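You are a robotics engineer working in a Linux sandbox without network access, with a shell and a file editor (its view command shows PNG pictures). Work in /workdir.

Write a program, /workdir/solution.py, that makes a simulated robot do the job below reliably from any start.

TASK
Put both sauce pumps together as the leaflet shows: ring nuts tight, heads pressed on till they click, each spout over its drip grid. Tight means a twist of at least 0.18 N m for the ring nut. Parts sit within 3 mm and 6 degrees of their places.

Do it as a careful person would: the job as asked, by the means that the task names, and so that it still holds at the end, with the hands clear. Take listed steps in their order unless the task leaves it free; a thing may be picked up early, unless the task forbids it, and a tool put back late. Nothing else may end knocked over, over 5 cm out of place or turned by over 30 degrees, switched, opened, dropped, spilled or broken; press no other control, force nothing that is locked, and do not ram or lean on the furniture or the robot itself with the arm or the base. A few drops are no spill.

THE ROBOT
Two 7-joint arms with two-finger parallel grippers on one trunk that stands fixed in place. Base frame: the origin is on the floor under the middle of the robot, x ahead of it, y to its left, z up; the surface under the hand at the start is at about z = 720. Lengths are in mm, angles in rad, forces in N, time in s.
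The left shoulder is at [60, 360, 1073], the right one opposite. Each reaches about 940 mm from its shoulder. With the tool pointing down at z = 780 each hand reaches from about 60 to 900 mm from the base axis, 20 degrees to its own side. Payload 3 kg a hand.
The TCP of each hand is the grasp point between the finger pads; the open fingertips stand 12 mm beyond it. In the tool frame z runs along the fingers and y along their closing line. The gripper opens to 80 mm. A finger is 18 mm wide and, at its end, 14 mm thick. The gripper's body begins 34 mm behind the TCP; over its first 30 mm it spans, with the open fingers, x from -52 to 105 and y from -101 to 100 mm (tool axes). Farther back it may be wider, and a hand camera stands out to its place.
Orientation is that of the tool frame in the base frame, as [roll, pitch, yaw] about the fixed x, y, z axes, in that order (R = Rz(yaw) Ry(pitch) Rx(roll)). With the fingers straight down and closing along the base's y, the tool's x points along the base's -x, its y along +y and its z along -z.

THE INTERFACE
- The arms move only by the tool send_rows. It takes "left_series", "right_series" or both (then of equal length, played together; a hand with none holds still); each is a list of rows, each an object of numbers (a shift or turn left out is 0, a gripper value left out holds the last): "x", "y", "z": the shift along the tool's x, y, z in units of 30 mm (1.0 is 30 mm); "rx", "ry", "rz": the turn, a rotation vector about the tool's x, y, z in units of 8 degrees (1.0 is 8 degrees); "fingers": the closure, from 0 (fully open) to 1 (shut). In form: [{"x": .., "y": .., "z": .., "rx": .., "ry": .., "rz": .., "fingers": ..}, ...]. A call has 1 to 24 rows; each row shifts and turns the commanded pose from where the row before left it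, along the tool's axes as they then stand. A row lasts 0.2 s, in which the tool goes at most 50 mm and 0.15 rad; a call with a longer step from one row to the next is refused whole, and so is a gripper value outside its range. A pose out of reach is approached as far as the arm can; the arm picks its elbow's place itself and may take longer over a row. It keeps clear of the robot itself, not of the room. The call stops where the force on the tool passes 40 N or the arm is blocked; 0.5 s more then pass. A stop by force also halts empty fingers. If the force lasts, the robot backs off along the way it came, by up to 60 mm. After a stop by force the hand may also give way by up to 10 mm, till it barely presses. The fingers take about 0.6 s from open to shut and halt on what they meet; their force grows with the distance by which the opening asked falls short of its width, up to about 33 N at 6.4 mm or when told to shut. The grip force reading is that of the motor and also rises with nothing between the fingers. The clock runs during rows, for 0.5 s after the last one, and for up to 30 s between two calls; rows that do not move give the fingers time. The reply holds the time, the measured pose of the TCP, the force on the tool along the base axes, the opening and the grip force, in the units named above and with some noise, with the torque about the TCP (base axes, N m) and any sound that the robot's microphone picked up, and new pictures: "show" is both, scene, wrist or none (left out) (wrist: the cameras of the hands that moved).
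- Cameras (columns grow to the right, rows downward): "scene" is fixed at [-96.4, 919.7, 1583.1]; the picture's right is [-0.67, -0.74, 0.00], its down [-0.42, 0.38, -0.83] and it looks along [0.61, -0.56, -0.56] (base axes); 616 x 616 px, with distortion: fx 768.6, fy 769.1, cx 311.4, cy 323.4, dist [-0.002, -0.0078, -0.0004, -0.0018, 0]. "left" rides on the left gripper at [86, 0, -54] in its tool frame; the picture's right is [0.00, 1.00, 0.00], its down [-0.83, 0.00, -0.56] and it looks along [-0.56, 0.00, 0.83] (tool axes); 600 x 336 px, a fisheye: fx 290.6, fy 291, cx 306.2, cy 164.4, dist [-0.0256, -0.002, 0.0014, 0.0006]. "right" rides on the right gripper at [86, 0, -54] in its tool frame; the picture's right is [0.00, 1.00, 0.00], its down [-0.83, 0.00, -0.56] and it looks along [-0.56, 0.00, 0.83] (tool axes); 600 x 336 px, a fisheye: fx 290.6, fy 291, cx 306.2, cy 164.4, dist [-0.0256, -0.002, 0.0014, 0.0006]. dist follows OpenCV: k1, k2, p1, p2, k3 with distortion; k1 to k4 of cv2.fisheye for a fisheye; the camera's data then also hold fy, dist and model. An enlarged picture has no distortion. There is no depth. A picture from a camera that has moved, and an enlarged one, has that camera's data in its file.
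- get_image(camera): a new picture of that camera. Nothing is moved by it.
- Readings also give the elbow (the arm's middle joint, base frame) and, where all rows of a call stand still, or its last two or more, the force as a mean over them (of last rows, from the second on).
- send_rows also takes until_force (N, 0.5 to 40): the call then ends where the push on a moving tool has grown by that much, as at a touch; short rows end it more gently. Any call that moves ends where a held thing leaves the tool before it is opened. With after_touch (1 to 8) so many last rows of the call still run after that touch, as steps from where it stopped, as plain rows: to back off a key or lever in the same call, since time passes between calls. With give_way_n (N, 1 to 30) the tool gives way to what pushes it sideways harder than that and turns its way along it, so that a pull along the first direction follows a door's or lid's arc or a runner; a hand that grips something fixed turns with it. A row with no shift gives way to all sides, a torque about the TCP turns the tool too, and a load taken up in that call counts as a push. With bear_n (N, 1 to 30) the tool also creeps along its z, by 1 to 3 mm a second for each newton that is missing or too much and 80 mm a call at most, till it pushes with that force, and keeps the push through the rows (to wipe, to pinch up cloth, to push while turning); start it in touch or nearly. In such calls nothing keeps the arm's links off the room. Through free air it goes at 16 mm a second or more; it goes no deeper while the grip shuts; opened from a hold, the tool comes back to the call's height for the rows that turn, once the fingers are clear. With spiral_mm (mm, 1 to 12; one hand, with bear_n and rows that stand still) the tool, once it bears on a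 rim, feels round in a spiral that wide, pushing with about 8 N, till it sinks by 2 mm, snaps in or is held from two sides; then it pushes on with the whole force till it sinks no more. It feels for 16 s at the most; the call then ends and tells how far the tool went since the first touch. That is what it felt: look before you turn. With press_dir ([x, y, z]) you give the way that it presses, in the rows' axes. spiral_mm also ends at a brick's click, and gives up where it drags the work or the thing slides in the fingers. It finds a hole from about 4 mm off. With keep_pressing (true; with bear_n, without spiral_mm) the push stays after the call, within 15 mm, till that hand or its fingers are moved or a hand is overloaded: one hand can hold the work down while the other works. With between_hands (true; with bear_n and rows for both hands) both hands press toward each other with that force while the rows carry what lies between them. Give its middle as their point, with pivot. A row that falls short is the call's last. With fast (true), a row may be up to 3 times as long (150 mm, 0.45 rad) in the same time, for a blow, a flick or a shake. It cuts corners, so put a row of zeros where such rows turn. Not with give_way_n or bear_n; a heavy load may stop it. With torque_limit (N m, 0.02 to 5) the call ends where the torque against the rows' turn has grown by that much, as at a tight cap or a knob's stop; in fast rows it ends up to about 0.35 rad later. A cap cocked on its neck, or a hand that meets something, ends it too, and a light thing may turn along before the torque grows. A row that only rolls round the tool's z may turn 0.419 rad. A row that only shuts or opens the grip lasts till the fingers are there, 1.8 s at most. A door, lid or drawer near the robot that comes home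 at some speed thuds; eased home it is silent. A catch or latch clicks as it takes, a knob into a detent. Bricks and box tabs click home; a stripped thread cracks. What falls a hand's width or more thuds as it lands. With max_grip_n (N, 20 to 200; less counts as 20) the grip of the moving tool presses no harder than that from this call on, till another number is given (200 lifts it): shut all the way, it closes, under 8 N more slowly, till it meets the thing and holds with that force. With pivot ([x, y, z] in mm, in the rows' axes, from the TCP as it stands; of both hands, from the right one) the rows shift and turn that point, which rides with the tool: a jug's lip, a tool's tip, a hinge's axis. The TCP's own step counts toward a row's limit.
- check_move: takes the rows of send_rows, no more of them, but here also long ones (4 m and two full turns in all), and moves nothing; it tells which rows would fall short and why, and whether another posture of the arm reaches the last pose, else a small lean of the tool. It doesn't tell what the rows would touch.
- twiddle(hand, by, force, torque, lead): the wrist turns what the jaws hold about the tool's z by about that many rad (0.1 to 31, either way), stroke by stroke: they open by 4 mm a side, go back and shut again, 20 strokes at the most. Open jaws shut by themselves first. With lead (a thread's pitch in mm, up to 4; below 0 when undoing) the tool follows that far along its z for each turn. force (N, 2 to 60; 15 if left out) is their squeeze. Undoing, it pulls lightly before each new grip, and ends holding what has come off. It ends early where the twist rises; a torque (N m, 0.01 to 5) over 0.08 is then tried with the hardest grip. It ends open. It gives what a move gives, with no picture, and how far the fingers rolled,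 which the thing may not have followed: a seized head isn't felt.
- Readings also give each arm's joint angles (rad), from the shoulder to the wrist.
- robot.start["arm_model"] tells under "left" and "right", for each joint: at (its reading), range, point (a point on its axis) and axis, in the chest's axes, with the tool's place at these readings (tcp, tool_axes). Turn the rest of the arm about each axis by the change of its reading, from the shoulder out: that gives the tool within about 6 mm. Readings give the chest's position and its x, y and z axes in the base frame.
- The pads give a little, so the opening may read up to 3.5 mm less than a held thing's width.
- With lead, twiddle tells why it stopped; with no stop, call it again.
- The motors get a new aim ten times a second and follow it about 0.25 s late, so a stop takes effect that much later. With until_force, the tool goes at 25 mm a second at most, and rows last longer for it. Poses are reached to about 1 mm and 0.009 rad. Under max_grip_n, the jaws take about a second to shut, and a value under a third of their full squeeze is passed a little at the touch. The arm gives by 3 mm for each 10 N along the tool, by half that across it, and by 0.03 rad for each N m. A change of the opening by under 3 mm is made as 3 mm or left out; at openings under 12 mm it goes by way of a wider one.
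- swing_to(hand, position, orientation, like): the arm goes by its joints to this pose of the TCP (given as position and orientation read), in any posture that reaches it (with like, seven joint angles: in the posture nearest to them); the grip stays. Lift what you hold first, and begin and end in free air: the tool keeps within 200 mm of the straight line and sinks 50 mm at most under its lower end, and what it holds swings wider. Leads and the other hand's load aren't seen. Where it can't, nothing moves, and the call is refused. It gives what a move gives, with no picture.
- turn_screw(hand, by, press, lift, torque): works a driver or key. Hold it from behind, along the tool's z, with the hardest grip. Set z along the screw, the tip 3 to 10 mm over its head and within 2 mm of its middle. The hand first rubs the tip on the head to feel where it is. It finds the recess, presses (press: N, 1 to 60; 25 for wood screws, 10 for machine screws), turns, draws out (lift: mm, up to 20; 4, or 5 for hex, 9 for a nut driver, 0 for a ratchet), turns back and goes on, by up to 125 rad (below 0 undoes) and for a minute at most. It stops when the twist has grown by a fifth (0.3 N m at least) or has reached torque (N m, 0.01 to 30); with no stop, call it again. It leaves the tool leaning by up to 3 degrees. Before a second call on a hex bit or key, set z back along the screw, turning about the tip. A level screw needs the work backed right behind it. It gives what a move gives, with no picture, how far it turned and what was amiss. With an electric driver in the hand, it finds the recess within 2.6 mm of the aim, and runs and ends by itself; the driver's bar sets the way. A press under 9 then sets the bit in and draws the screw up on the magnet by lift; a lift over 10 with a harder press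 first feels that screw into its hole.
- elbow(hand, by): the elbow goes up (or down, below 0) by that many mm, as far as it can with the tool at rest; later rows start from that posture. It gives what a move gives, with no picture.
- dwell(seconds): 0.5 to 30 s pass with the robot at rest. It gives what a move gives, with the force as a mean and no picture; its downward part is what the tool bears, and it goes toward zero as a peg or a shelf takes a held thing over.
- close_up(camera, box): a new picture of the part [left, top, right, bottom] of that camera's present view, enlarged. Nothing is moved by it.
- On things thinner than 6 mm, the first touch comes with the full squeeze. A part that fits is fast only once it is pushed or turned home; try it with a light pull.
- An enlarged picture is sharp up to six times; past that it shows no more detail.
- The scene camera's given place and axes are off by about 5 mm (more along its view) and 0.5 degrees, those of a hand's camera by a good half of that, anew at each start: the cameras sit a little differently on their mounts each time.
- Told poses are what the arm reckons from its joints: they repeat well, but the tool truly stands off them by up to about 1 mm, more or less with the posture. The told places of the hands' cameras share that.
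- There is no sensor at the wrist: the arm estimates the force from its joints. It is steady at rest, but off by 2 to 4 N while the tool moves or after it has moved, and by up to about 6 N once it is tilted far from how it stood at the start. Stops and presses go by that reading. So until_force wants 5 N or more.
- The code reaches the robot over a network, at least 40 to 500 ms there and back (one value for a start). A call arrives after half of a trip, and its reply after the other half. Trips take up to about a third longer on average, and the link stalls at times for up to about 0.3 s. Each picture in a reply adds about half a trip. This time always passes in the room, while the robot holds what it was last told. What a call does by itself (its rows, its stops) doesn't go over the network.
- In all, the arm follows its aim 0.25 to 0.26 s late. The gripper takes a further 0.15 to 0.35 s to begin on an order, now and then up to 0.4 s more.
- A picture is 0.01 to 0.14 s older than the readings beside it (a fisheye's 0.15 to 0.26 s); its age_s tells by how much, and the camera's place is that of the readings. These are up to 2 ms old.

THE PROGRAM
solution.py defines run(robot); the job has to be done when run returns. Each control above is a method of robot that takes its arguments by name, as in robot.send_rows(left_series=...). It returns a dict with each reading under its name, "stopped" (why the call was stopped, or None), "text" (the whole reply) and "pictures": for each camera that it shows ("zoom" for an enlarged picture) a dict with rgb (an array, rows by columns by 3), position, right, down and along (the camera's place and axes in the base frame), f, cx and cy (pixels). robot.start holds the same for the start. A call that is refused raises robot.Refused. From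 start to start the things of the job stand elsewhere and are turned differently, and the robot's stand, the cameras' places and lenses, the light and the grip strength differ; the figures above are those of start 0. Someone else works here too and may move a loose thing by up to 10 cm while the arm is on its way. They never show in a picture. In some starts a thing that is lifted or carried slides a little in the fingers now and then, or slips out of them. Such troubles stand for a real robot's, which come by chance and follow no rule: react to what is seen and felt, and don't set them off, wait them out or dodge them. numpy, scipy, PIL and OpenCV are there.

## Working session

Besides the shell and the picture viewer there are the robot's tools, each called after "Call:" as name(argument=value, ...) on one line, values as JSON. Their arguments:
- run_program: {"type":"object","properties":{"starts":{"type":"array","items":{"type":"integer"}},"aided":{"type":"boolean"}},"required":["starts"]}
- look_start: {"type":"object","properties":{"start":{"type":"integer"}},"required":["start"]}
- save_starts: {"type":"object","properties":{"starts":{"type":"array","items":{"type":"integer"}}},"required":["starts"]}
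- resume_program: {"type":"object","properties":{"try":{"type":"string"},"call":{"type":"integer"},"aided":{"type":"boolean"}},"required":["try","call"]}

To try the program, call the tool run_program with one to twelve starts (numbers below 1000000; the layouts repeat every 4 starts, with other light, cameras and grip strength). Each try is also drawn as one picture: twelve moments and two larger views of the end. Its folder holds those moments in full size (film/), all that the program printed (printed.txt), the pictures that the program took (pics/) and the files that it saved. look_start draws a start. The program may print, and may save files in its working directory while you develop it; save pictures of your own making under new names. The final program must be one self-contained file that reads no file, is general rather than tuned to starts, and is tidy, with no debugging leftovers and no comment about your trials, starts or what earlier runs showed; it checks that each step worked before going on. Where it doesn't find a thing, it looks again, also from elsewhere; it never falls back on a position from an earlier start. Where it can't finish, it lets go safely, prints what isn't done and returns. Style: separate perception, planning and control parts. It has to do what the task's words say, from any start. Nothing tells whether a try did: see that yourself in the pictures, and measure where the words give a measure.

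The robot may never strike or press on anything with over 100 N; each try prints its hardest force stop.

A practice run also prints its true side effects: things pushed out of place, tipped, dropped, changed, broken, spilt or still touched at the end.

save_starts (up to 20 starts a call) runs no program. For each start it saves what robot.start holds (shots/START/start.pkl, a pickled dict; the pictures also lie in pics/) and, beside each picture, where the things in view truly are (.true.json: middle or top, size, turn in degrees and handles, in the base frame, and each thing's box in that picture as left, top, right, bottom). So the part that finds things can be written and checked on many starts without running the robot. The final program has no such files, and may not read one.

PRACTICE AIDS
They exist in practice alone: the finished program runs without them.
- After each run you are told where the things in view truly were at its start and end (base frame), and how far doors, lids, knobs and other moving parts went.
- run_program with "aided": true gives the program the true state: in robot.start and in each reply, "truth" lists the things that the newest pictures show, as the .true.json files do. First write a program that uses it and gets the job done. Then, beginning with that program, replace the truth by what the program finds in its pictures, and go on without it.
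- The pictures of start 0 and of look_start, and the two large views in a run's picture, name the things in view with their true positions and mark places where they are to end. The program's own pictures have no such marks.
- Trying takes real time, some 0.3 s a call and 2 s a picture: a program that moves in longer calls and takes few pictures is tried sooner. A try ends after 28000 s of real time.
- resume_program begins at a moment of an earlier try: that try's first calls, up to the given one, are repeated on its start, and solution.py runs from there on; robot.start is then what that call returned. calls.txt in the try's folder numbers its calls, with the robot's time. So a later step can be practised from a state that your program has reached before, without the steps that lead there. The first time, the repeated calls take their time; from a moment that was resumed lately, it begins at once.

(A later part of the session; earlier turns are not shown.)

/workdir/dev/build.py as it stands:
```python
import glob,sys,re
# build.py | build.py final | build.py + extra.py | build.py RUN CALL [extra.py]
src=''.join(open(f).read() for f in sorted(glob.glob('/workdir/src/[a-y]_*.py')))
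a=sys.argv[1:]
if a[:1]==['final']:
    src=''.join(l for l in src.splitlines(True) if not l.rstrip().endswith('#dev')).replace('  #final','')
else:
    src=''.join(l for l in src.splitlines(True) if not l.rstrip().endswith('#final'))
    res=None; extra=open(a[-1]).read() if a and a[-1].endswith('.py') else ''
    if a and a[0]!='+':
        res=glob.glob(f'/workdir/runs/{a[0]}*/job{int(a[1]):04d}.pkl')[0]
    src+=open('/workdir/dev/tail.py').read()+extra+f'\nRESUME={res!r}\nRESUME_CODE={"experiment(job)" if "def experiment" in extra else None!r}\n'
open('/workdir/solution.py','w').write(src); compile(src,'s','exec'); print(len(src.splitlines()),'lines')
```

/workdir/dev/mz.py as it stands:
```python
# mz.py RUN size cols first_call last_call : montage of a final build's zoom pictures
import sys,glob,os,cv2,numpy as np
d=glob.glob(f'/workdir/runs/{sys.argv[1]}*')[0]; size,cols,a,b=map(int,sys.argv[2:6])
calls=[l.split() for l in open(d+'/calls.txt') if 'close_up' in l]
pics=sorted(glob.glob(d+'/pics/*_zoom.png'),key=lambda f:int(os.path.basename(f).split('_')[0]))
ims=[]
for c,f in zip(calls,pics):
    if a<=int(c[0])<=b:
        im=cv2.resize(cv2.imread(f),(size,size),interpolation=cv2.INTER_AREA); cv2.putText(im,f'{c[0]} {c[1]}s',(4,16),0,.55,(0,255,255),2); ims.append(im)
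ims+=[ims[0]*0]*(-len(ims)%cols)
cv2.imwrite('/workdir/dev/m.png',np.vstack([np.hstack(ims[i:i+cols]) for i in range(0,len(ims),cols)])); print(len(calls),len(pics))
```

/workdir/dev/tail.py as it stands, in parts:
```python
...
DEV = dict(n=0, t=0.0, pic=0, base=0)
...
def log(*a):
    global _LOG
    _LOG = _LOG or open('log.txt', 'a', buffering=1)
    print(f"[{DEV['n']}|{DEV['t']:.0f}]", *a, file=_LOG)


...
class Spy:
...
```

View /workdir/dev/m.png

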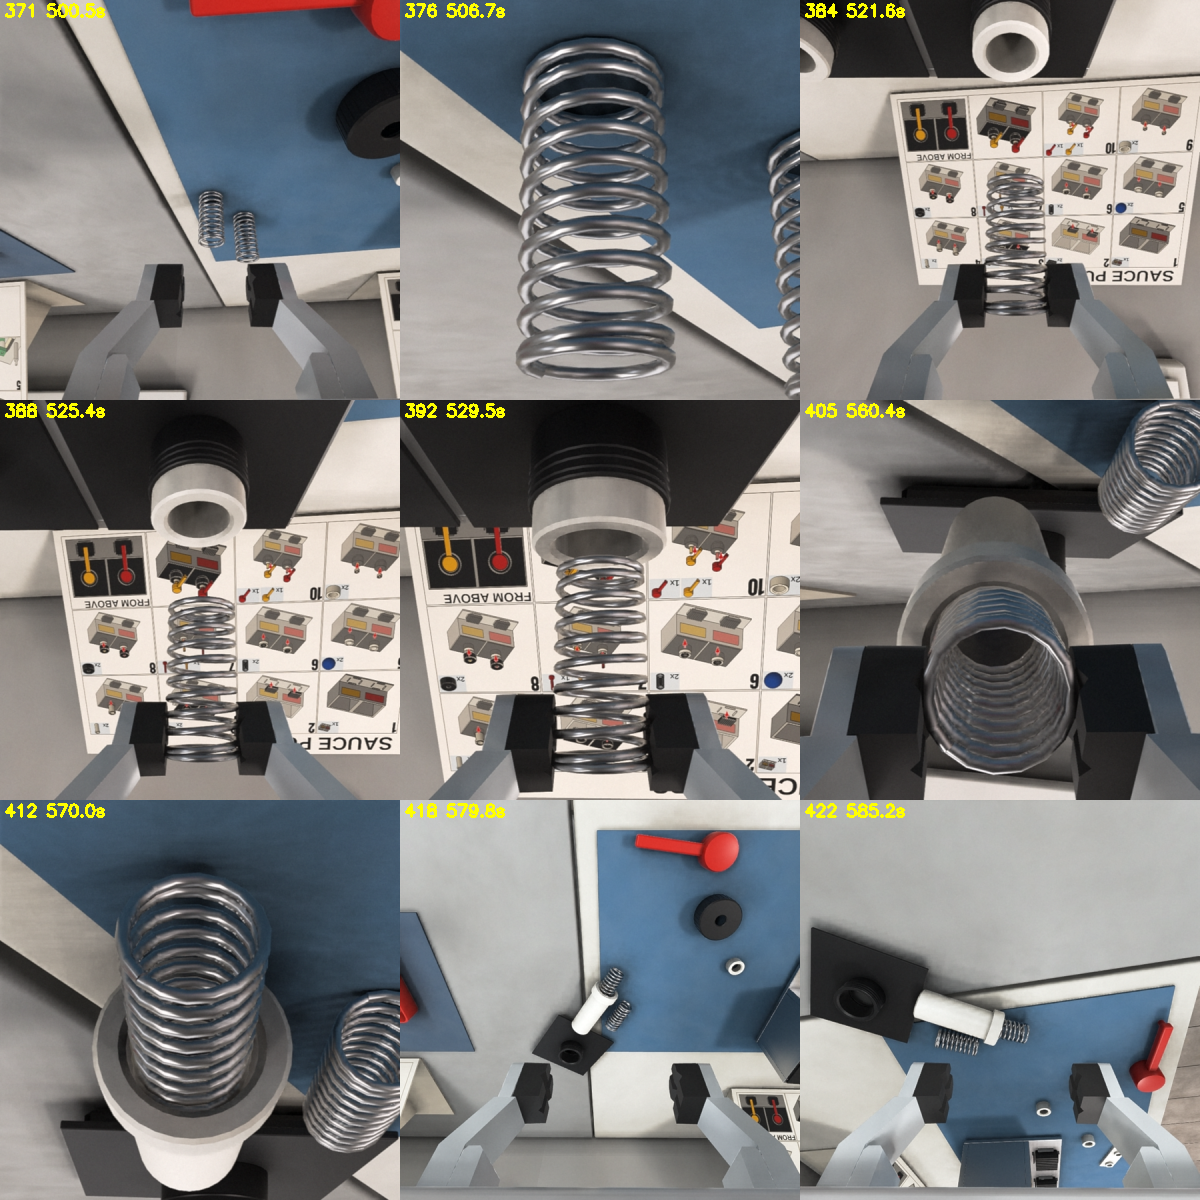

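```bash
cd /workdir; grep -h "SETBACK.*does not go" runs/*/log.txt | sed 's/.*SETBACK//' | sort | uniq -c; grep -l "SETBACK.*does not go" runs/*/log.txt; echo; grep -c "spiral" runs/0[2-3]*/log.txt | grep -v ":0" | tr '\n' ' '; echo; grep -h "lowered" runs/0[2-3]*/log.txt | awk '{ $1=""; print }' | sed 's/\[.*//' | awk '{n=$3; if($4!="True"&&$4!="False") n=n" "$4; s=$NF; k=n; c[k]++; if(s>3.5) b[k]++} END{for(k in c) print k,c[k],b[k]}'
cat > dev/xp.py <<'E'

def experiment(job):
    pass

def run(robot):
    DEV['t0'] = time.time()
    spy = DEV['robot'] = Spy(robot)
    log(robot.start['text'])
    def shot():
        r = spy.close_up(camera='left', box=[200, 20, 420, 240])
        log('shot', r['left_position'] if 'left_position' in r else '')
    def R():
        r = spy.send_rows(left_series=[{}]); return Rotation.from_euler('xyz', r['left_orientation']).as_matrix()
    shot()
    down = (-R()[2]).tolist()
    r = spy.send_rows(left_series=[{}], bear_n=8, press_dir=down, spiral_mm=3); log(r['text'])
    shot()
    r = spy.send_rows(left_series=[dict(zip('xyz', (np.array(down) * 1 / 30).tolist()))] * 10, until_force=7); log(r['text'])
    shot()
    spy.send_rows(left_series=[{'fingers': 1 - 34 / 80}])
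    shot()
    spy.send_rows(left_series=[dict(zip('xyz', (np.array(down) * -25 / 30).tolist()))] * 2)
    shot()
E
python3 dev/build.py + dev/xp.py
```

```text
      2  the lid does not go to its place
      2  the portion collar does not go to its place
      3  the spring does not go to its place
runs/019_start0/log.txt
runs/020_start22/log.txt
runs/032_start59/log.txt
runs/032_start61/log.txt

runs/020_start20/log.txt:1 runs/020_start22/log.txt:2 runs/020_start26/log.txt:1 runs/020_start27/log.txt:3 runs/021_start22/log.txt:2 runs/021_start25/log.txt:1 runs/021_start30/log.txt:1 runs/023_start32/log.txt:2 runs/023_start33/log.txt:2 runs/023_start34/log.txt:1 runs/023_start35/log.txt:1 runs/025_start33/log.txt:1 runs/025_start36/log.txt:2 runs/027_start39/log.txt:1 runs/027_start40/log.txt:1 runs/027_start43/log.txt:1 runs/027_start46/log.txt:2 runs/030_start45/log.txt:1 runs/030_start51/log.txt:1 runs/030_start54/log.txt:1 runs/032_start58/log.txt:2 runs/032_start59/log.txt:2 runs/032_start61/log.txt:2 runs/037_start58/log.txt:1 runs/039_start6/log.txt:1 runs/039_start7/log.txt:1 runs/039_start9/log.txt:1 
ring nut 82 
barrel 91 
ball 89 
lid 106 8
drip grid 112 2
plunger 86 3
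spring 99 13
head 83 1
collar 89 9
2623 lines
```

Call:
resume_program(try="043_start71", call=394)

```text
start 71: the program ran to its end; ended at 551 s after 10 calls; force stops 0; side effects: none; picture: runs/044_start71/film.png
truly, at the start (base frame, mm): sauce station middle [816.0, 198.0, 769.0], turned -96.0 degrees; drip grid middle [641.0, 326.0, 730.0], turned -64.0 degrees; pump lid middle [881.0, 426.0, 738.0], turned -99.0 degrees; pump barrel middle [886.0, 535.0, 769.0], turned -103.0 degrees; valve ball middle [632.0, 204.0, 738.0], turned -110.0 degrees; spring middle [796.0, -148.0, 748.0], turned -65.0 degrees; plunger middle [734.0, 559.0, 762.0], turned -104.0 degrees; portion collar middle [740.0, -3.0, 729.0], turned -105.0 degrees; drip grid middle [611.0, 75.0, 730.0], turned -83.0 degrees; pump lid middle [871.0, -20.0, 738.0], turned -102.0 degrees; pump barrel middle [858.0, -142.0, 769.0], turned -61.0 degrees; valve ball middle [617.0, 163.0, 738.0], turned -110.0 degrees; spring middle [751.0, -177.0, 748.0], turned -85.0 degrees; plunger middle [802.0, 573.0, 762.0], turned -89.0 degrees; portion collar middle [673.0, 108.0, 729.0], turned -89.0 degrees; ring nut middle [764.0, 422.0, 736.0], turned -58.0 degrees
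truly, at the end (base frame, mm): sauce station middle [816.0, 198.0, 769.0], turned -96.0 degrees; drip grid middle [752.0, 146.0, 738.0], turned -96.0 degrees; pump lid middle [851.0, 254.0, 823.0], turned 174.0 degrees; pump barrel middle [840.0, 138.0, 805.0], turned -115.0 degrees; valve ball middle [851.0, 254.0, 769.0], turned 44.0 degrees; spring middle [796.0, -148.0, 748.0], turned -65.0 degrees; plunger middle [734.0, 559.0, 762.0], turned -104.0 degrees; portion collar middle [740.0, -3.0, 729.0], turned -105.0 degrees; drip grid middle [764.0, 261.0, 738.0], turned -96.0 degrees; pump lid middle [839.0, 138.0, 823.0], turned -96.0 degrees; pump barrel middle [851.0, 254.0, 805.0], turned -21.0 degrees; valve ball middle [840.0, 138.0, 769.0], turned -95.0 degrees; spring middle [851.0, 253.0, 791.0], turned -53.0 degrees; plunger middle [802.0, 573.0, 762.0], turned -89.0 degrees; portion collar middle [673.0, 108.0, 729.0], turned -89.0 degrees; ring nut middle [764.0, 422.0, 736.0], turned -58.0 degrees
```

```bash
cd /workdir; cut -c1-400 runs/044_start71/log.txt | grep -v "^right_\|^chest\|elbow\|joint"; ls runs/044_start71; python3 - <<'E'
import cv2,glob,numpy as np
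ims=[cv2.resize(cv2.imread(f),(420,420)) for f in sorted(glob.glob('/workdir/runs/044_start71/p0*.jpg'))]
ims+=[ims[0]*0]*(-len(ims)%3)
cv2.imwrite('/workdir/dev/m.png',np.vstack([np.hstack(ims[i:i+3]) for i in range(0,len(ims),3)]))
E
```

```text
[0|0] time: 534.0
left_position: [846.9, 252.5, 897.5]
left_orientation: [-3.136, 0.676, 3.046]
left_contact_force: [-0.8, 1.9, -3.6]
left_moment: [-0.12, -0.3, -0.13]
left_grip_width: 23.5
left_grasp_force: 21.0
stopped in row 8 (left hand): the force on the tool changed by as much as was asked; the commanded pose now lies on the row's line, as far along as the tool got
[1|0] shot 
[3|546] send_ l 1 {'bear_n': 8, 'press_dir': [0.6256777111000822, 0.0043627037733829956, 0.780069463989168], 'spiral_mm': 3} [851.4 255.1 866.4] F [-1.6  1.6 -3.1] M [ 0.02 -0.26  0.01] w 23.2 STOP:stopped in row 1 (left hand): it sank and bears again, or is held from two sides; the commanded pose is now the measured one the left tool went since the first touch: [3.9, 2.4, -30.8] 
[3|546] time: 546.0
left_position: [851.4, 255.1, 866.4]
left_orientation: [-3.128, 0.695, 3.049]
left_contact_force: [-1.6, 1.6, -3.1]
left_mean force: [-0.66, 0.61, 2.36]
left_moment: [0.02, -0.26, 0.01]
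left_grip_width: 23.2
left_grasp_force: 20.0
the left tool went since the first touch: [3.9, 2.4, -30.8]
stopped in row 1 (left hand): it sank and bears again, or is held from two sides; the commanded pose is now the measured one
[4|546] shot 
[5|548] send_ l 10 {'until_force': 7} [851.6 254.9 866.4] F [-0.8  2.7 -3.6] M [ 0.1  -0.33 -0.07] w 23.2 STOP:stopped in row 6 (left hand): the force on the tool changed by as much as was asked; the commanded pose now lies on the row's line, as far along as the tool got  
[5|548] time: 548.2
left_position: [851.6, 254.9, 866.4]
left_orientation: [-3.13, 0.695, 3.049]
left_contact_force: [-0.8, 2.7, -3.6]
left_moment: [0.1, -0.33, -0.07]
left_grip_width: 23.2
left_grasp_force: 20.2
stopped in row 6 (left hand): the force on the tool changed by as much as was asked; the commanded pose now lies on the row's line, as far along as the tool got
[6|548] shot 
[7|550] send_ l 1 {'fingers': 0.57} [851.6 255.  866.3] F [-0.4  3.3 -4.3] M [ 0.07 -0.3  -0.13] w 34.2   
[8|550] shot 
[9|551] send_ l 2  [849.3 256.2 916.3] F [-0.5  1.  -3.9] M [ 0.01 -0.33 -0.07] w 34.2   
[10|551] shot 
calls.txt
film
film.png
log.txt
p0001_zoom.jpg
p0004_zoom.jpg
p0006_zoom.jpg
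p0008_zoom.jpg
p0010_zoom.jpg
pics
printed.txt
solution.py
```

View /workdir/dev/m.png

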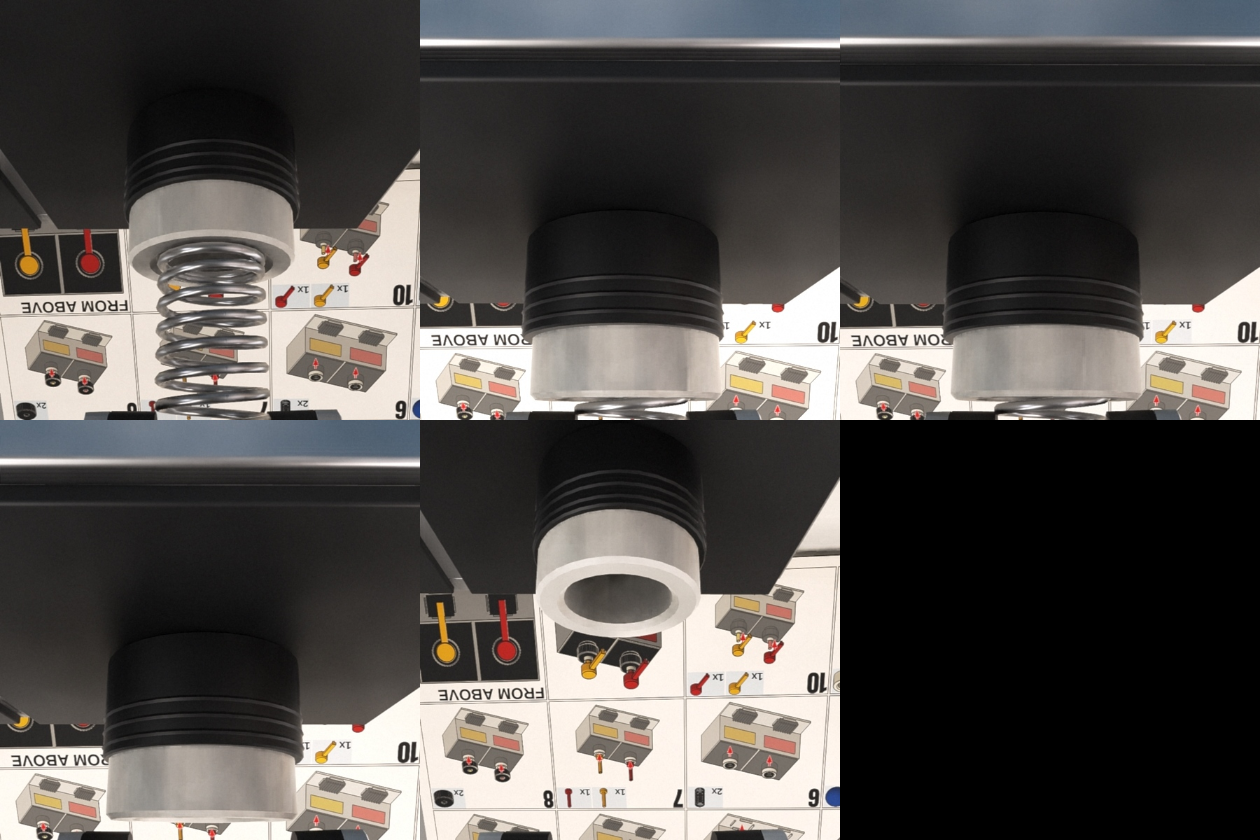

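```bash
cd /workdir; for f in $(grep -l "SETBACK.*does not go" runs/*/log.txt); do echo $f; grep -B7 -A1 "SETBACK.*does not go" $f | cut -c1-250 | sed "s/'press_dir': \[[^]]*\]//; s/STOP:stopped in row//; s/the force on the tool changed by as much.*//; s/the commanded pose is now the measured one//"; done
```

```text
runs/019_start0/log.txt
[465|532] * guide barrel 0.77 at [796.8 128.6 759.5] moved [ 0.  -0.  -0.5] turned [ 0.  0. -0.] lean 0.1 o0465_9
[466|533] send_ l 1  [790.6 131.4 901.7] F [-3.   1.4  2.6] M [ 0.08 -0.15 -0.07] w 23.5   
[467|536] send_ l 10 {'until_force': 7.0} [790.2 130.8 897.9] F [-2.9  2.5  1.9] M [-0.08 -0.16 -0.13] w 23.5  10 (left hand): 
[467|536] * lowered spring True short 28.6 [-2.9  2.5  1.9]
[468|553] send_ l 1 {'bear_n': 8, , 'spiral_mm': 3} [788.8 128.8 897.1] F [ 1.5 -1.   7.2] M [-0.03  0.12 -0.16] w 23.5  the left tool went since the first touch: [-1.7, -2.1,
[469|554] send_ l 5 {'until_force': 7.0} [788.6 129.3 897. ] F [0.2 1.  0.5] M [ 0.02  0.09 -0.17] w 23.5  5 (left hand): 
[469|554] * lowered spring True short 27.7 [0.2 1.  0.5]
[469|554] * SETBACK the spring does not go to its place
[470|555] send_ l 1  [787.5 128.9 907.8] F [-0.3  0.9 -0.9] M [-0.03 -0.05 -0.1 ] w 23.5   
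--
[513|595] send_ l 1  [791.1 132.5 901.9] F [ 0.  -0.1 -2. ] M [ 0.19 -0.03 -0.05] w 23.5   
[514|596] send_ l 1  [791.  132.5 901.7] F [ 0.  -0.1 -1.9] M [ 0.18 -0.03 -0.05] w 23.5   
[515|598] send_ l 10 {'until_force': 7.0} [791.7 132.3 898.4] F [ 0.2  0.2 -0.4] M [ 0.23 -0.01 -0.05] w 23.5  9 (left hand): 
[515|598] * lowered spring True short 29.0 [ 0.2  0.2 -0.4]
[516|615] send_ l 1 {'bear_n': 8, , 'spiral_mm': 3} [793.5 130.9 897.2] F [0.9 2.4 9.9] M [ 0.05  0.18 -0.21] w 23.3  the left tool went since the first touch: [2.1, -1.1, -1
[517|617] send_ l 5 {'until_force': 7.0} [793.  129.9 897.1] F [-1.5  0.3  1.2] M [ 0.03 -0.03 -0.1 ] w 23.3  5 (left hand): 
[517|617] * lowered spring True short 27.7 [-1.5  0.3  1.2]
[517|617] * SETBACK the spring does not go to its place
[518|618] send_ l 1  [793.5 129.9 907.5] F [-1.   0.9 -0.9] M [ 0.03 -0.01 -0.1 ] w 23.3   
--
[555|658] send_ l 10 {'until_force': 7.0} [791.7 130.2 890.3] F [-3.3  0.6  0.1] M [ 0.15 -0.25 -0.07] w 23.3   
[556|660] send_ l 6 {'until_force': 7.0} [791.8 129.9 884.5] F [-2.4  0.7  0.8] M [ 0.19 -0.15 -0.12] w 23.3  5 (left hand): 
[556|660] * lowered spring True short 17.1 [-2.4  0.7  0.8]
[557|664] send_ l 1 {'bear_n': 8, , 'spiral_mm': 3} [792.3 129.6 875.9] F [-0.9  1.   1. ] M [ 0.08 -0.09 -0.15] w 23.3  1 (left hand): it sank and bears ag
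[558|665] send_ l 2 {'until_force': 7.0} [793.2 129.7 873.3] F [0.1 0.5 1.8] M [ 0.11 -0.14 -0.11] w 23.3   
[559|667] send_ l 6 {'until_force': 7.0} [793.1 129.7 872.6] F [ 0.7  1.5 -0.2] M [ 0.05 -0.01 -0.12] w 23.3  6 (left hand): 
[559|667] * lowered spring True short 5.2 [ 0.7  1.5 -0.2]
[559|667] * SETBACK the spring does not go to its place
[560|668] send_ l 2  [792.4 129.4 906.2] F [-1.4  1.1 -1. ] M [-0.02 -0.12 -0.09] w 23.3   
runs/020_start22/log.txt
[142|174] send_ l 1  [855.8 237.7 843.7] F [-0.6 -1.3  0.4] M [ 0.23 -0.01  0.29] w 41.3   
[143|175] send_ l 1  [855.5 238.  842.9] F [-0.4 -1.1 -0.4] M [ 0.11 -0.04  0.39] w 41.3   
[144|177] send_ l 15 {'until_force': 7.0} [856.2 238.9 841.4] F [-1.7 -1.9  0.8] M [ 0.08 -0.14  0.53] w 41.3  6 (left hand): 
[144|177] * lowered lid True short 8.2 [-1.7 -1.9  0.8]
[145|194] send_ l 1 {'bear_n': 8, , 'spiral_mm': 3} [855.6 237.5 839. ] F [4.7 7.  6.7] M [-0.19  0.16  0.63] w 41.2  the left tool went since the first touch: [-0.6, -1.1, 
[146|195] send_ l 11 {'until_force': 7.0} [855.3 237.4 839.1] F [ 1.6 -0.8 -0.4] M [0.03 0.08 0.39] w 41.0  3 (left hand): 
[146|195] * lowered lid True short 5.9 [ 1.6 -0.8 -0.4]
[146|195] * SETBACK the lid does not go to its place
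[147|196] send_ l 2  [854.8 237.1 868.6] F [-1.5 -0.4 -1. ] M [ 0.   -0.17  0.16] w 41.0   
--
[186|240] * guide station 0.40 at [811.6 189.4 723.6] moved [ 0.4 -0.1  0.5] turned [ 0.  -0.   0.1] lean 0.0 o0186_0 exposure 0.31
[187|241] send_ l 1  [851.9 236.6 842.3] F [-2.1 -1.6  0.5] M [-0.06 -0.29  0.26] w 41.3   
[188|243] send_ l 15 {'until_force': 7.0} [852.1 236.6 840.6] F [-1.8 -2.1  1.2] M [ 0.07 -0.07  0.41] w 41.3  7 (left hand): 
[188|243] * lowered lid True short 8.0 [-1.8 -2.1  1.2]
[189|260] send_ l 1 {'bear_n': 8, , 'spiral_mm': 3} [851.6 236.3 840. ] F [ -3.  -12.3   7. ] M [ 0.22  0.11 -0.25] w 41.3  the left tool went since the first touch: [-0.7, 
[190|262] send_ l 13 {'until_force': 7.0} [851.3 236.9 839.4] F [-0.4 -1.7 -0.8] M [0.04 0.06 0.11] w 41.3  7 (left hand): 
[190|262] * lowered lid True short 6.8 [-0.4 -1.7 -0.8]
[190|262] * SETBACK the lid does not go to its place
[191|263] send_ l 1  [851.4 237.4 867.5] F [-1.5  0.  -0.8] M [-0.05 -0.05  0.14] w 41.3   
runs/032_start59/log.txt
[814|1130] * guide yellow plunger 0.69 at [839.8 137.9 816.5] moved [-0.3  0.2  0.2] turned [ 0. -0.  0.] lean 0.1 o0814_6
[815|1132] send_ l 1  [834.8 141.2 914. ] F [-0.2  0.  -0.3] M [-0.08  0.11  0.09] w 21.3   
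[816|1134] send_ l 9 {'until_force': 7.0} [835.2 141.2 910.3] F [-1.5 -0.3 -0.4] M [-0.04  0.01  0.09] w 21.3  9 (left hand): 
[816|1134] * lowered collar True short 37.4 [-1.5 -0.3 -0.4]
[817|1141] send_ l 1 {'bear_n': 8, , 'spiral_mm': 3} [837.4 141.3 903.8] F [-1.5 -1.9  1.7] M [ 0.17 -0.04 -0.02] w 20.9  1 (left hand): it sank and bear
[818|1142] send_ l 9 {'until_force': 7.0} [837.6 141.  903.8] F [-1.   0.4  2.6] M [ 0.01  0.   -0.05] w 20.9  3 (left hand): 
[818|1142] * lowered collar True short 30.9 [-1.   0.4  2.6]
[818|1142] * SETBACK the portion collar does not go to its place
[819|1143] send_ l 1  [837.5 140.9 921.3] F [-0.6 -0.8 -0.4] M [ 0.06 -0.04  0.12] w 20.9   
runs/032_start61/log.txt
[961|1342] send_ r 1  [814.8 147.9 915. ] F [ 0.6  0.9 -0.7] M [-0.07 -0.02 -0.07] w 20.7   
[962|1343] send_ r 1  [814.9 147.9 913.7] F [ 1.1  0.8 -0.7] M [-0.04 -0.17  0.01] w 20.7   
[963|1345] send_ r 9 {'until_force': 7.0} [815.6 148.8 910. ] F [1.7 0.8 0. ] M [-0.25  0.11  0.35] w 20.7  9 (right hand): 
[963|1345] * lowered collar True short 37.3 [1.7 0.8 0. ]
[964|1353] send_ r 1 {'bear_n': 8, , 'spiral_mm': 3} [813.  145.2 904.6] F [-0.4  2.5 -0.1] M [-0.09 -0.18 -0.04] w 20.5  1 (right hand): it sank and bears
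[965|1354] send_ r 9 {'until_force': 7.0} [813.5 145.9 904.6] F [-0.2  2.5  0. ] M [-0.18 -0.32  0.05] w 20.5  4 (right hand): 
[965|1354] * lowered collar True short 31.9 [-0.2  2.5  0. ]
[965|1354] * SETBACK the portion collar does not go to its place
[966|1355] send_ r 2  [813.3 145.4 944. ] F [ 0.4 -0.1 -1.1] M [ 0.01 -0.03  0.17] w 20.5   
```

```bash
cd /workdir; grep -h -B1 -A3 "spiral_mm" runs/0[2-3]*/log.txt | grep "lowered\|spiral_mm" | sed "s/send_.*STOP:stopped in row . (/ /; s/the commanded pose is now the measured one//; s/\[[0-9|]*\]//; s/the .* tool went since the first touch//" | cut -c1-150 | paste - - - | sed 's/\* lowered//g; s/\[[-0-9. ]*\]//g' | cut -c1-220
```

```text
  spring True short 29.2 	  left hand): it sank and bears again, or is held from two sides;  : [2.2, 2.1, -30.9] | stopped in row 1 (left hand): it sank and bears again, or is 	  spring False short -1.8 
  lid True short 8.2 	 send_ l 1 {'bear_n': 8, 'press_dir': [0.42050332077031055, 0.0032595752532598166, 0.9072851439268196], 'spiral_mm': 3}  F [4.7 7. 	  lid True short 5.9 
  lid True short 8.0 	 send_ l 1 {'bear_n': 8, 'press_dir': [0.34007815050510826, -0.006199667918751303, 0.9403767413471699], 'spiral_mm': 3}  F [ -3.  -	  lid True short 6.8 
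  spring True short 29.2 	  left hand): it sank and bears again, or is held from two sides;  : [3.4, 0.9, -31.6] | stopped in row 1 (left hand): it sank and bears again, or is 	  spring False short -3.0 
  lid True short 7.0 	  left hand): it sank and bears again, or is held from two sides;  : [2.9, 0.5, -6.2] | stopped in row 1 (left hand): it sank and bears again, or is h	  lid True short 0.8 
  lid True short 7.0 	  left hand): it sank and bears again, or is held from two sides;  : [-1.8, 0.4, -5.9] | stopped in row 1 (left hand): it sank and bears again, or is 	  lid True short 0.5 
  spring True short 28.5 	  left hand): it sank and bears again, or is held from two sides;  : [2.1, 1.0, -30.7] | stopped in row 1 (left hand): it sank and bears again, or is 	  spring False short -2.1 
  spring True short 28.8 	  left hand): it sank and bears again, or is held from two sides;  : [2.7, -0.6, -31.8] | stopped in row 1 (left hand): it sank and bears again, or is	  spring False short -2.9 
  collar True short 35.4 	  left hand): it sank and bears again, or is held from two sides;  : [3.3, -1.0, -34.9] | stopped in row 1 (left hand): it sank and bears again, or is	  collar True short 0.4 
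  spring True short 28.4 	  left hand): it sank and bears again, or is held from two sides;  : [1.6, 0.1, -31.8] | stopped in row 1 (left hand): it sank and bears again, or is 	  spring False short -3.3 
  spring True short 14.6 	  left hand): it sank and bears again, or is held from two sides;  : [3.1, -0.9, -16.7] | stopped in row 1 (left hand): it sank and bears again, or is	  spring False short -1.9 
  drip grid False short 2.2 	  left hand): it sank and bears again, or is held from two sides;  : [2.7, 0.1, -3.0] 	  drip grid False short -1.0 
  drip grid False short 1.8 	  left hand): it sank and bears again, or is held from two sides;  : [2.5, 0.7, -2.3] 	  drip grid False short -0.5 
  drip grid True short 3.6 	  left hand): : [1.2, 0.0, -2.7] | stops so far: 1, the hardest at 40 N 	  drip grid False short -1.1 
  drip grid True short 3.9 	  left hand): : [1.4, -0.4, -3.0] | stops so far: 2, the hardest at 42 N 	  drip grid False short -0.4 
  head True short 4.8 	  left hand): it sank and bears again, or is held from two sides;  : [1.0, 1.1, -6.4] 	  head False short -1.8 
  drip grid False short 1.6 	  left hand): it sank and bears again, or is held from two sides;  : [1.6, 0.0, -1.9] 	  drip grid False short -0.0 
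  drip grid False short 1.6 	  left hand): it sank and bears again, or is held from two sides;  : [1.5, -0.3, -2.5] 	  drip grid False short -0.8 
  drip grid False short 1.7 	  left hand): : [0.1, 0.3, -1.5] | stops so far: 1, the hardest at 40 N 	  drip grid False short 0.3 
  collar True short 30.4 	  left hand): it sank and bears again, or is held from two sides;  : [0.9, -0.1, -29.8] | stops so far: 2, the hardest at 40 N 	  collar True short -0.5 
  spring True short 29.2 	  left hand): it sank and bears again, or is held from two sides;  : [2.8, 0.6, -31.0] 	  spring False short -2.1 
  collar True short 28.0 	  left hand): it sank and bears again, or is held from two sides;  : [2.8, 0.5, -1.3] 	  collar True short -1.2 
  spring True short 28.8 	  left hand): it sank and bears again, or is held from two sides;  : [3.3, -2.7, -31.1] 	  spring False short -2.3 
  plunger True short 27.8 	 send_ l 1 {'bear_n': 8, 'press_dir': [0.24934128799830765, -0.001542350051227272, 0.9684144480828776], 'spiral_mm': 3}  F [ 2.3 -2	  plunger False short -4.1 
  collar True short 37.9 	  left hand): it sank and bears again, or is held from two sides;  : [2.8, 2.8, -38.9] 	  collar False short -1.3 
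  plunger True short 29.1 	 send_ l 1 {'bear_n': 8, 'press_dir': [0.170167849078474, 0.0005840097574017602, 0.9854149187386035], 'spiral_mm': 3}  F [-2.5  0.2	  plunger False short -4.5 
  drip grid False short 1.5 	  left hand): : [1.6, 0.5, -3.0] | stops so far: 1, the hardest at 40 N 	  drip grid False short -1.2 
  spring True short 28.2 	  left hand): it sank and bears again, or is held from two sides;  : [3.6, -0.5, -31.3] 	  spring False short -3.1 
  lid True short 8.4 	  left hand): it sank and bears again, or is held from two sides;  : [-1.8, 0.8, -7.2] 	  lid True short 1.0 
  spring True short 28.4 	  left hand): it sank and bears again, or is held from two sides;  : [3.1, -2.3, -30.8] 	  spring False short -2.0 
  spring True short 28.8 	  left hand): it sank and bears again, or is held from two sides;  : [4.3, -1.5, -30.6] 	  spring False short -1.7 
  collar True short 37.4 	  left hand): it sank and bears again, or is held from two sides;  : [2.6, 0.1, -5.7] 	  collar True short 30.9 
  collar True short 37.3 	  right hand): it sank and bears again, or is held from two sides;  : [-2.9, -3.5, -5.2] 	  collar True short 31.9 
  collar True short 38.3 	  right hand): it sank and bears again, or is held from two sides;  : [-2.0, -1.2, -39.6] 	  collar True short -1.2 
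  plunger True short 29.6 	 send_ l 1 {'bear_n': 8, 'press_dir': [0.25224540863437805, 0.000394174158886533, 0.9676632154058602], 'spiral_mm': 3}  F [-0.5  4.	  plunger False short -3.8 
  spring True short 28.4 	  left hand): it sank and bears again, or is held from two sides;  : [2.8, -1.1, -31.1] 	  spring False short -2.8 
  lid True short 4.0 	  left hand): it sank and bears again, or is held from two sides;  : [-1.4, 0.8, -0.3] 	  lid True short 0.4 
  spring True short 30.2 	  right hand): it sank and bears again, or is held from two sides;  : [1.3, 2.2, -33.9] | stops so far: 1 	  spring False short -3.8 
```

```bash
cd /workdir; for f in runs/032_start59/log.txt runs/032_start61/log.txt; do grep -B16 -A22 "SETBACK.*does not go" $f | grep "\*\|route" | cut -c1-170; echo; done; grep -A12 "SETBACK the spring does not go" runs/019_start0/log.txt | grep "\*" | cut -c1-170
```

```text
[806|1124] * in hand portion collar 0.04 at [839.3 136.3 964.9] moved [ 1.4 -1.1 -0.5] turned [0.1 0.2 0. ] lean 0.3 o0806_1
[806|1124] * guide yellow plunger 0.78 at [840.5 137.3 816.8] moved [1.7 0.1 0.5] turned [0. 0. 0.] lean 0.1 o0806_2
[810|1127] * in hand portion collar 0.19 at [843.2 135.3 931.9] moved [ 3.2 -2.1 -1. ] turned [0.4 0.4 0. ] lean 0.7 o0810_3
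[810|1127] * guide yellow plunger 0.89 at [840.1 137.6 818.1] moved [-0.4  0.3  1.8] turned [ 0. -0.  0.] lean 0.1 o0810_4
[814|1130] * in hand portion collar 0.26 at [839.2 137.8 902.9] moved [-0.5  0.2  0.2] turned [1.4 1.9 0. ] lean 2.2 o0814_5
[814|1130] * guide yellow plunger 0.69 at [839.8 137.9 816.5] moved [-0.3  0.2  0.2] turned [ 0. -0.  0.] lean 0.1 o0814_6
[816|1134] * lowered collar True short 37.4 [-1.5 -0.3 -0.4]
[818|1142] * lowered collar True short 30.9 [-1.   0.4  2.6]
[818|1142] * SETBACK the portion collar does not go to its place
[819|1143] * carry 17 [191. 166.  91.  30.  30.  30.]
[823|1149] * in hand portion collar 0.04 at [741.3  -2.9 748.2] moved [ 0.4  0.3 -0.2] turned [ 0.1 -0.3  0. ] lean 0.2 o0823_7
[829|1155] * confirm portion collar 0.98 at [740.2  -2.8 723.3] moved [-0.9  0.6  0. ] turned [ 0. -0. -0.] lean 0.0 o0829_8
[829|1155]   route portion collar left cost 1.8 tilt 20 yaw -0->14 to [842. 138. 856.]
[832|1159] * confirm portion collar 0.85 at [740.9  -3.2 723.3] moved [ 0.8 -0.4  0. ] turned [-0. -0. -0.] lean 0.0 o0832_9
[836|1162] * confirm portion collar 0.91 at [740.2  -2.6 723.3] moved [-0.8  0.6  0. ] turned [-0. -0. -0.] lean 0.0 o0836_0
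[840|1167] * carry 18 [ 30.  30.  43.  91. 166. 241.]
[844|1173] * in hand portion collar 0.47 at [842.6 136.7 965.2] moved [-0.1 -0.2  1.6] turned [-0.3  1.1  0. ] lean 1.2 o0844_1
[844|1173] * guide yellow plunger 0.76 at [841.4 137.7 816.6] moved [-1.   0.   0.3] turned [-0.  0. -0.] lean 0.1 o0844_2

[952|1334] * in hand portion collar 0.45 at [814.4 150.3 964.4] moved [-0.5 -0.2  0.1] turned [-0. -0.  0.] lean 0.1 o0952_3
[952|1334] * guide yellow plunger 0.80 at [815.6 149.5 816.2] moved [ 0.6 -0.8  0.3] turned [ 0.  0. -0.] lean 0.0 o0952_4
[955|1336] * in hand portion collar 0.58 at [813.5 148.7 931.5] moved [-2.1 -1.3 -0.5] turned [-0.1  0.1 -0. ] lean 0.3 o0955_5
[955|1336] * guide yellow plunger 0.86 at [815.1 149.2 816.6] moved [-0.5 -0.3  0.7] turned [0. 0. 0.] lean 0.0 o0955_6
[959|1340] * in hand portion collar 0.58 at [813.6 148.3 902.1] moved [-1.4 -0.8 -0.2] turned [-0.1  0.  -0. ] lean 0.2 o0959_7
[959|1340] * guide yellow plunger 0.69 at [816.4 150.1 815.9] moved [1.3 0.9 0. ] turned [-0.  0. -0.] lean 0.0 o0959_8
[963|1345] * lowered collar True short 37.3 [1.7 0.8 0. ]
[965|1354] * lowered collar True short 31.9 [-0.2  2.5  0. ]
[965|1354] * SETBACK the portion collar does not go to its place
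[966|1355] * carry 0 []
[973|1367] * in hand portion collar 0.57 at [655.   60.8 756. ] moved [-1.1  1.8 -2.7] turned [-10.4  -8.2   0.1] lean 103.0 o0973_9
[980|1375] * confirm portion collar 0.79 at [656.5  57.  733.9] moved [ 0.4 -2.1  0. ] turned [ 0.  0. -1.] lean 90.0 o0980_0
[980|1375]   route portion collar right cost 14.2 tilt 50 yaw 127->16 to [814. 147. 855.]
[984|1380] * confirm portion collar 0.66 at [656.5  56.5 733.9] moved [ 0.  -0.5  0. ] turned [-0.  -0.  -0.4] lean 90.0 o0984_1
[987|1383] * confirm portion collar 0.71 at [656.4  56.6 733.9] moved [-0.   0.1  0. ] turned [0.  0.  0.1] lean 90.0 o0987_2

[469|554] * SETBACK the spring does not go to its place
[475|560] * in hand spring 0.59 at [772.1 -64.6 747.9] moved [-4.4  3.6  0.8] turned [1.3 1.6 0. ] lean 2.1 o0475_0
[483|568] * confirm spring 0.82 at [777.2 -68.3 721.8] moved [ 0.1  0.  -0.3] turned [ 0. -0.  0.] lean 0.0 o0483_1
[517|617] * SETBACK the spring does not go to its place
[524|625] * in hand spring 0.57 at [776.6 -68.2 747.3] moved [ 0.1 -0.1 -0.1] turned [0.2 0.  0. ] lean 0.4 o0524_0
[530|632] * confirm spring 0.83 at [770.2 -61.6 721.9] moved [-6.1  6.1 -0. ] turned [ 0. -0. -0.] lean 0.0 o0530_1
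[559|667] * SETBACK the spring does not go to its place
[566|674] * in hand spring 0.70 at [769.2 -61.1 747.8] moved [ 0.2 -0.2 -0.3] turned [0.4 0.2 0. ] lean 0.5 o0566_0
[575|682] * confirm spring 0.80 at [769.4 -61.  722.3] moved [ 0.4 -0.  -0.1] turned [0. 0. 0.] lean 0.0 o0575_1
```

```bash
cd /workdir; awk '$2>440 && $2<760' runs/043_start70/calls.txt | awk 'NR>1 && $2-p>7 {print} {p=$2}'; cd dev; python3 mz.py 043_start70 260 5 425 530
```

```text
469 685.1 s send_rows
136 136
```

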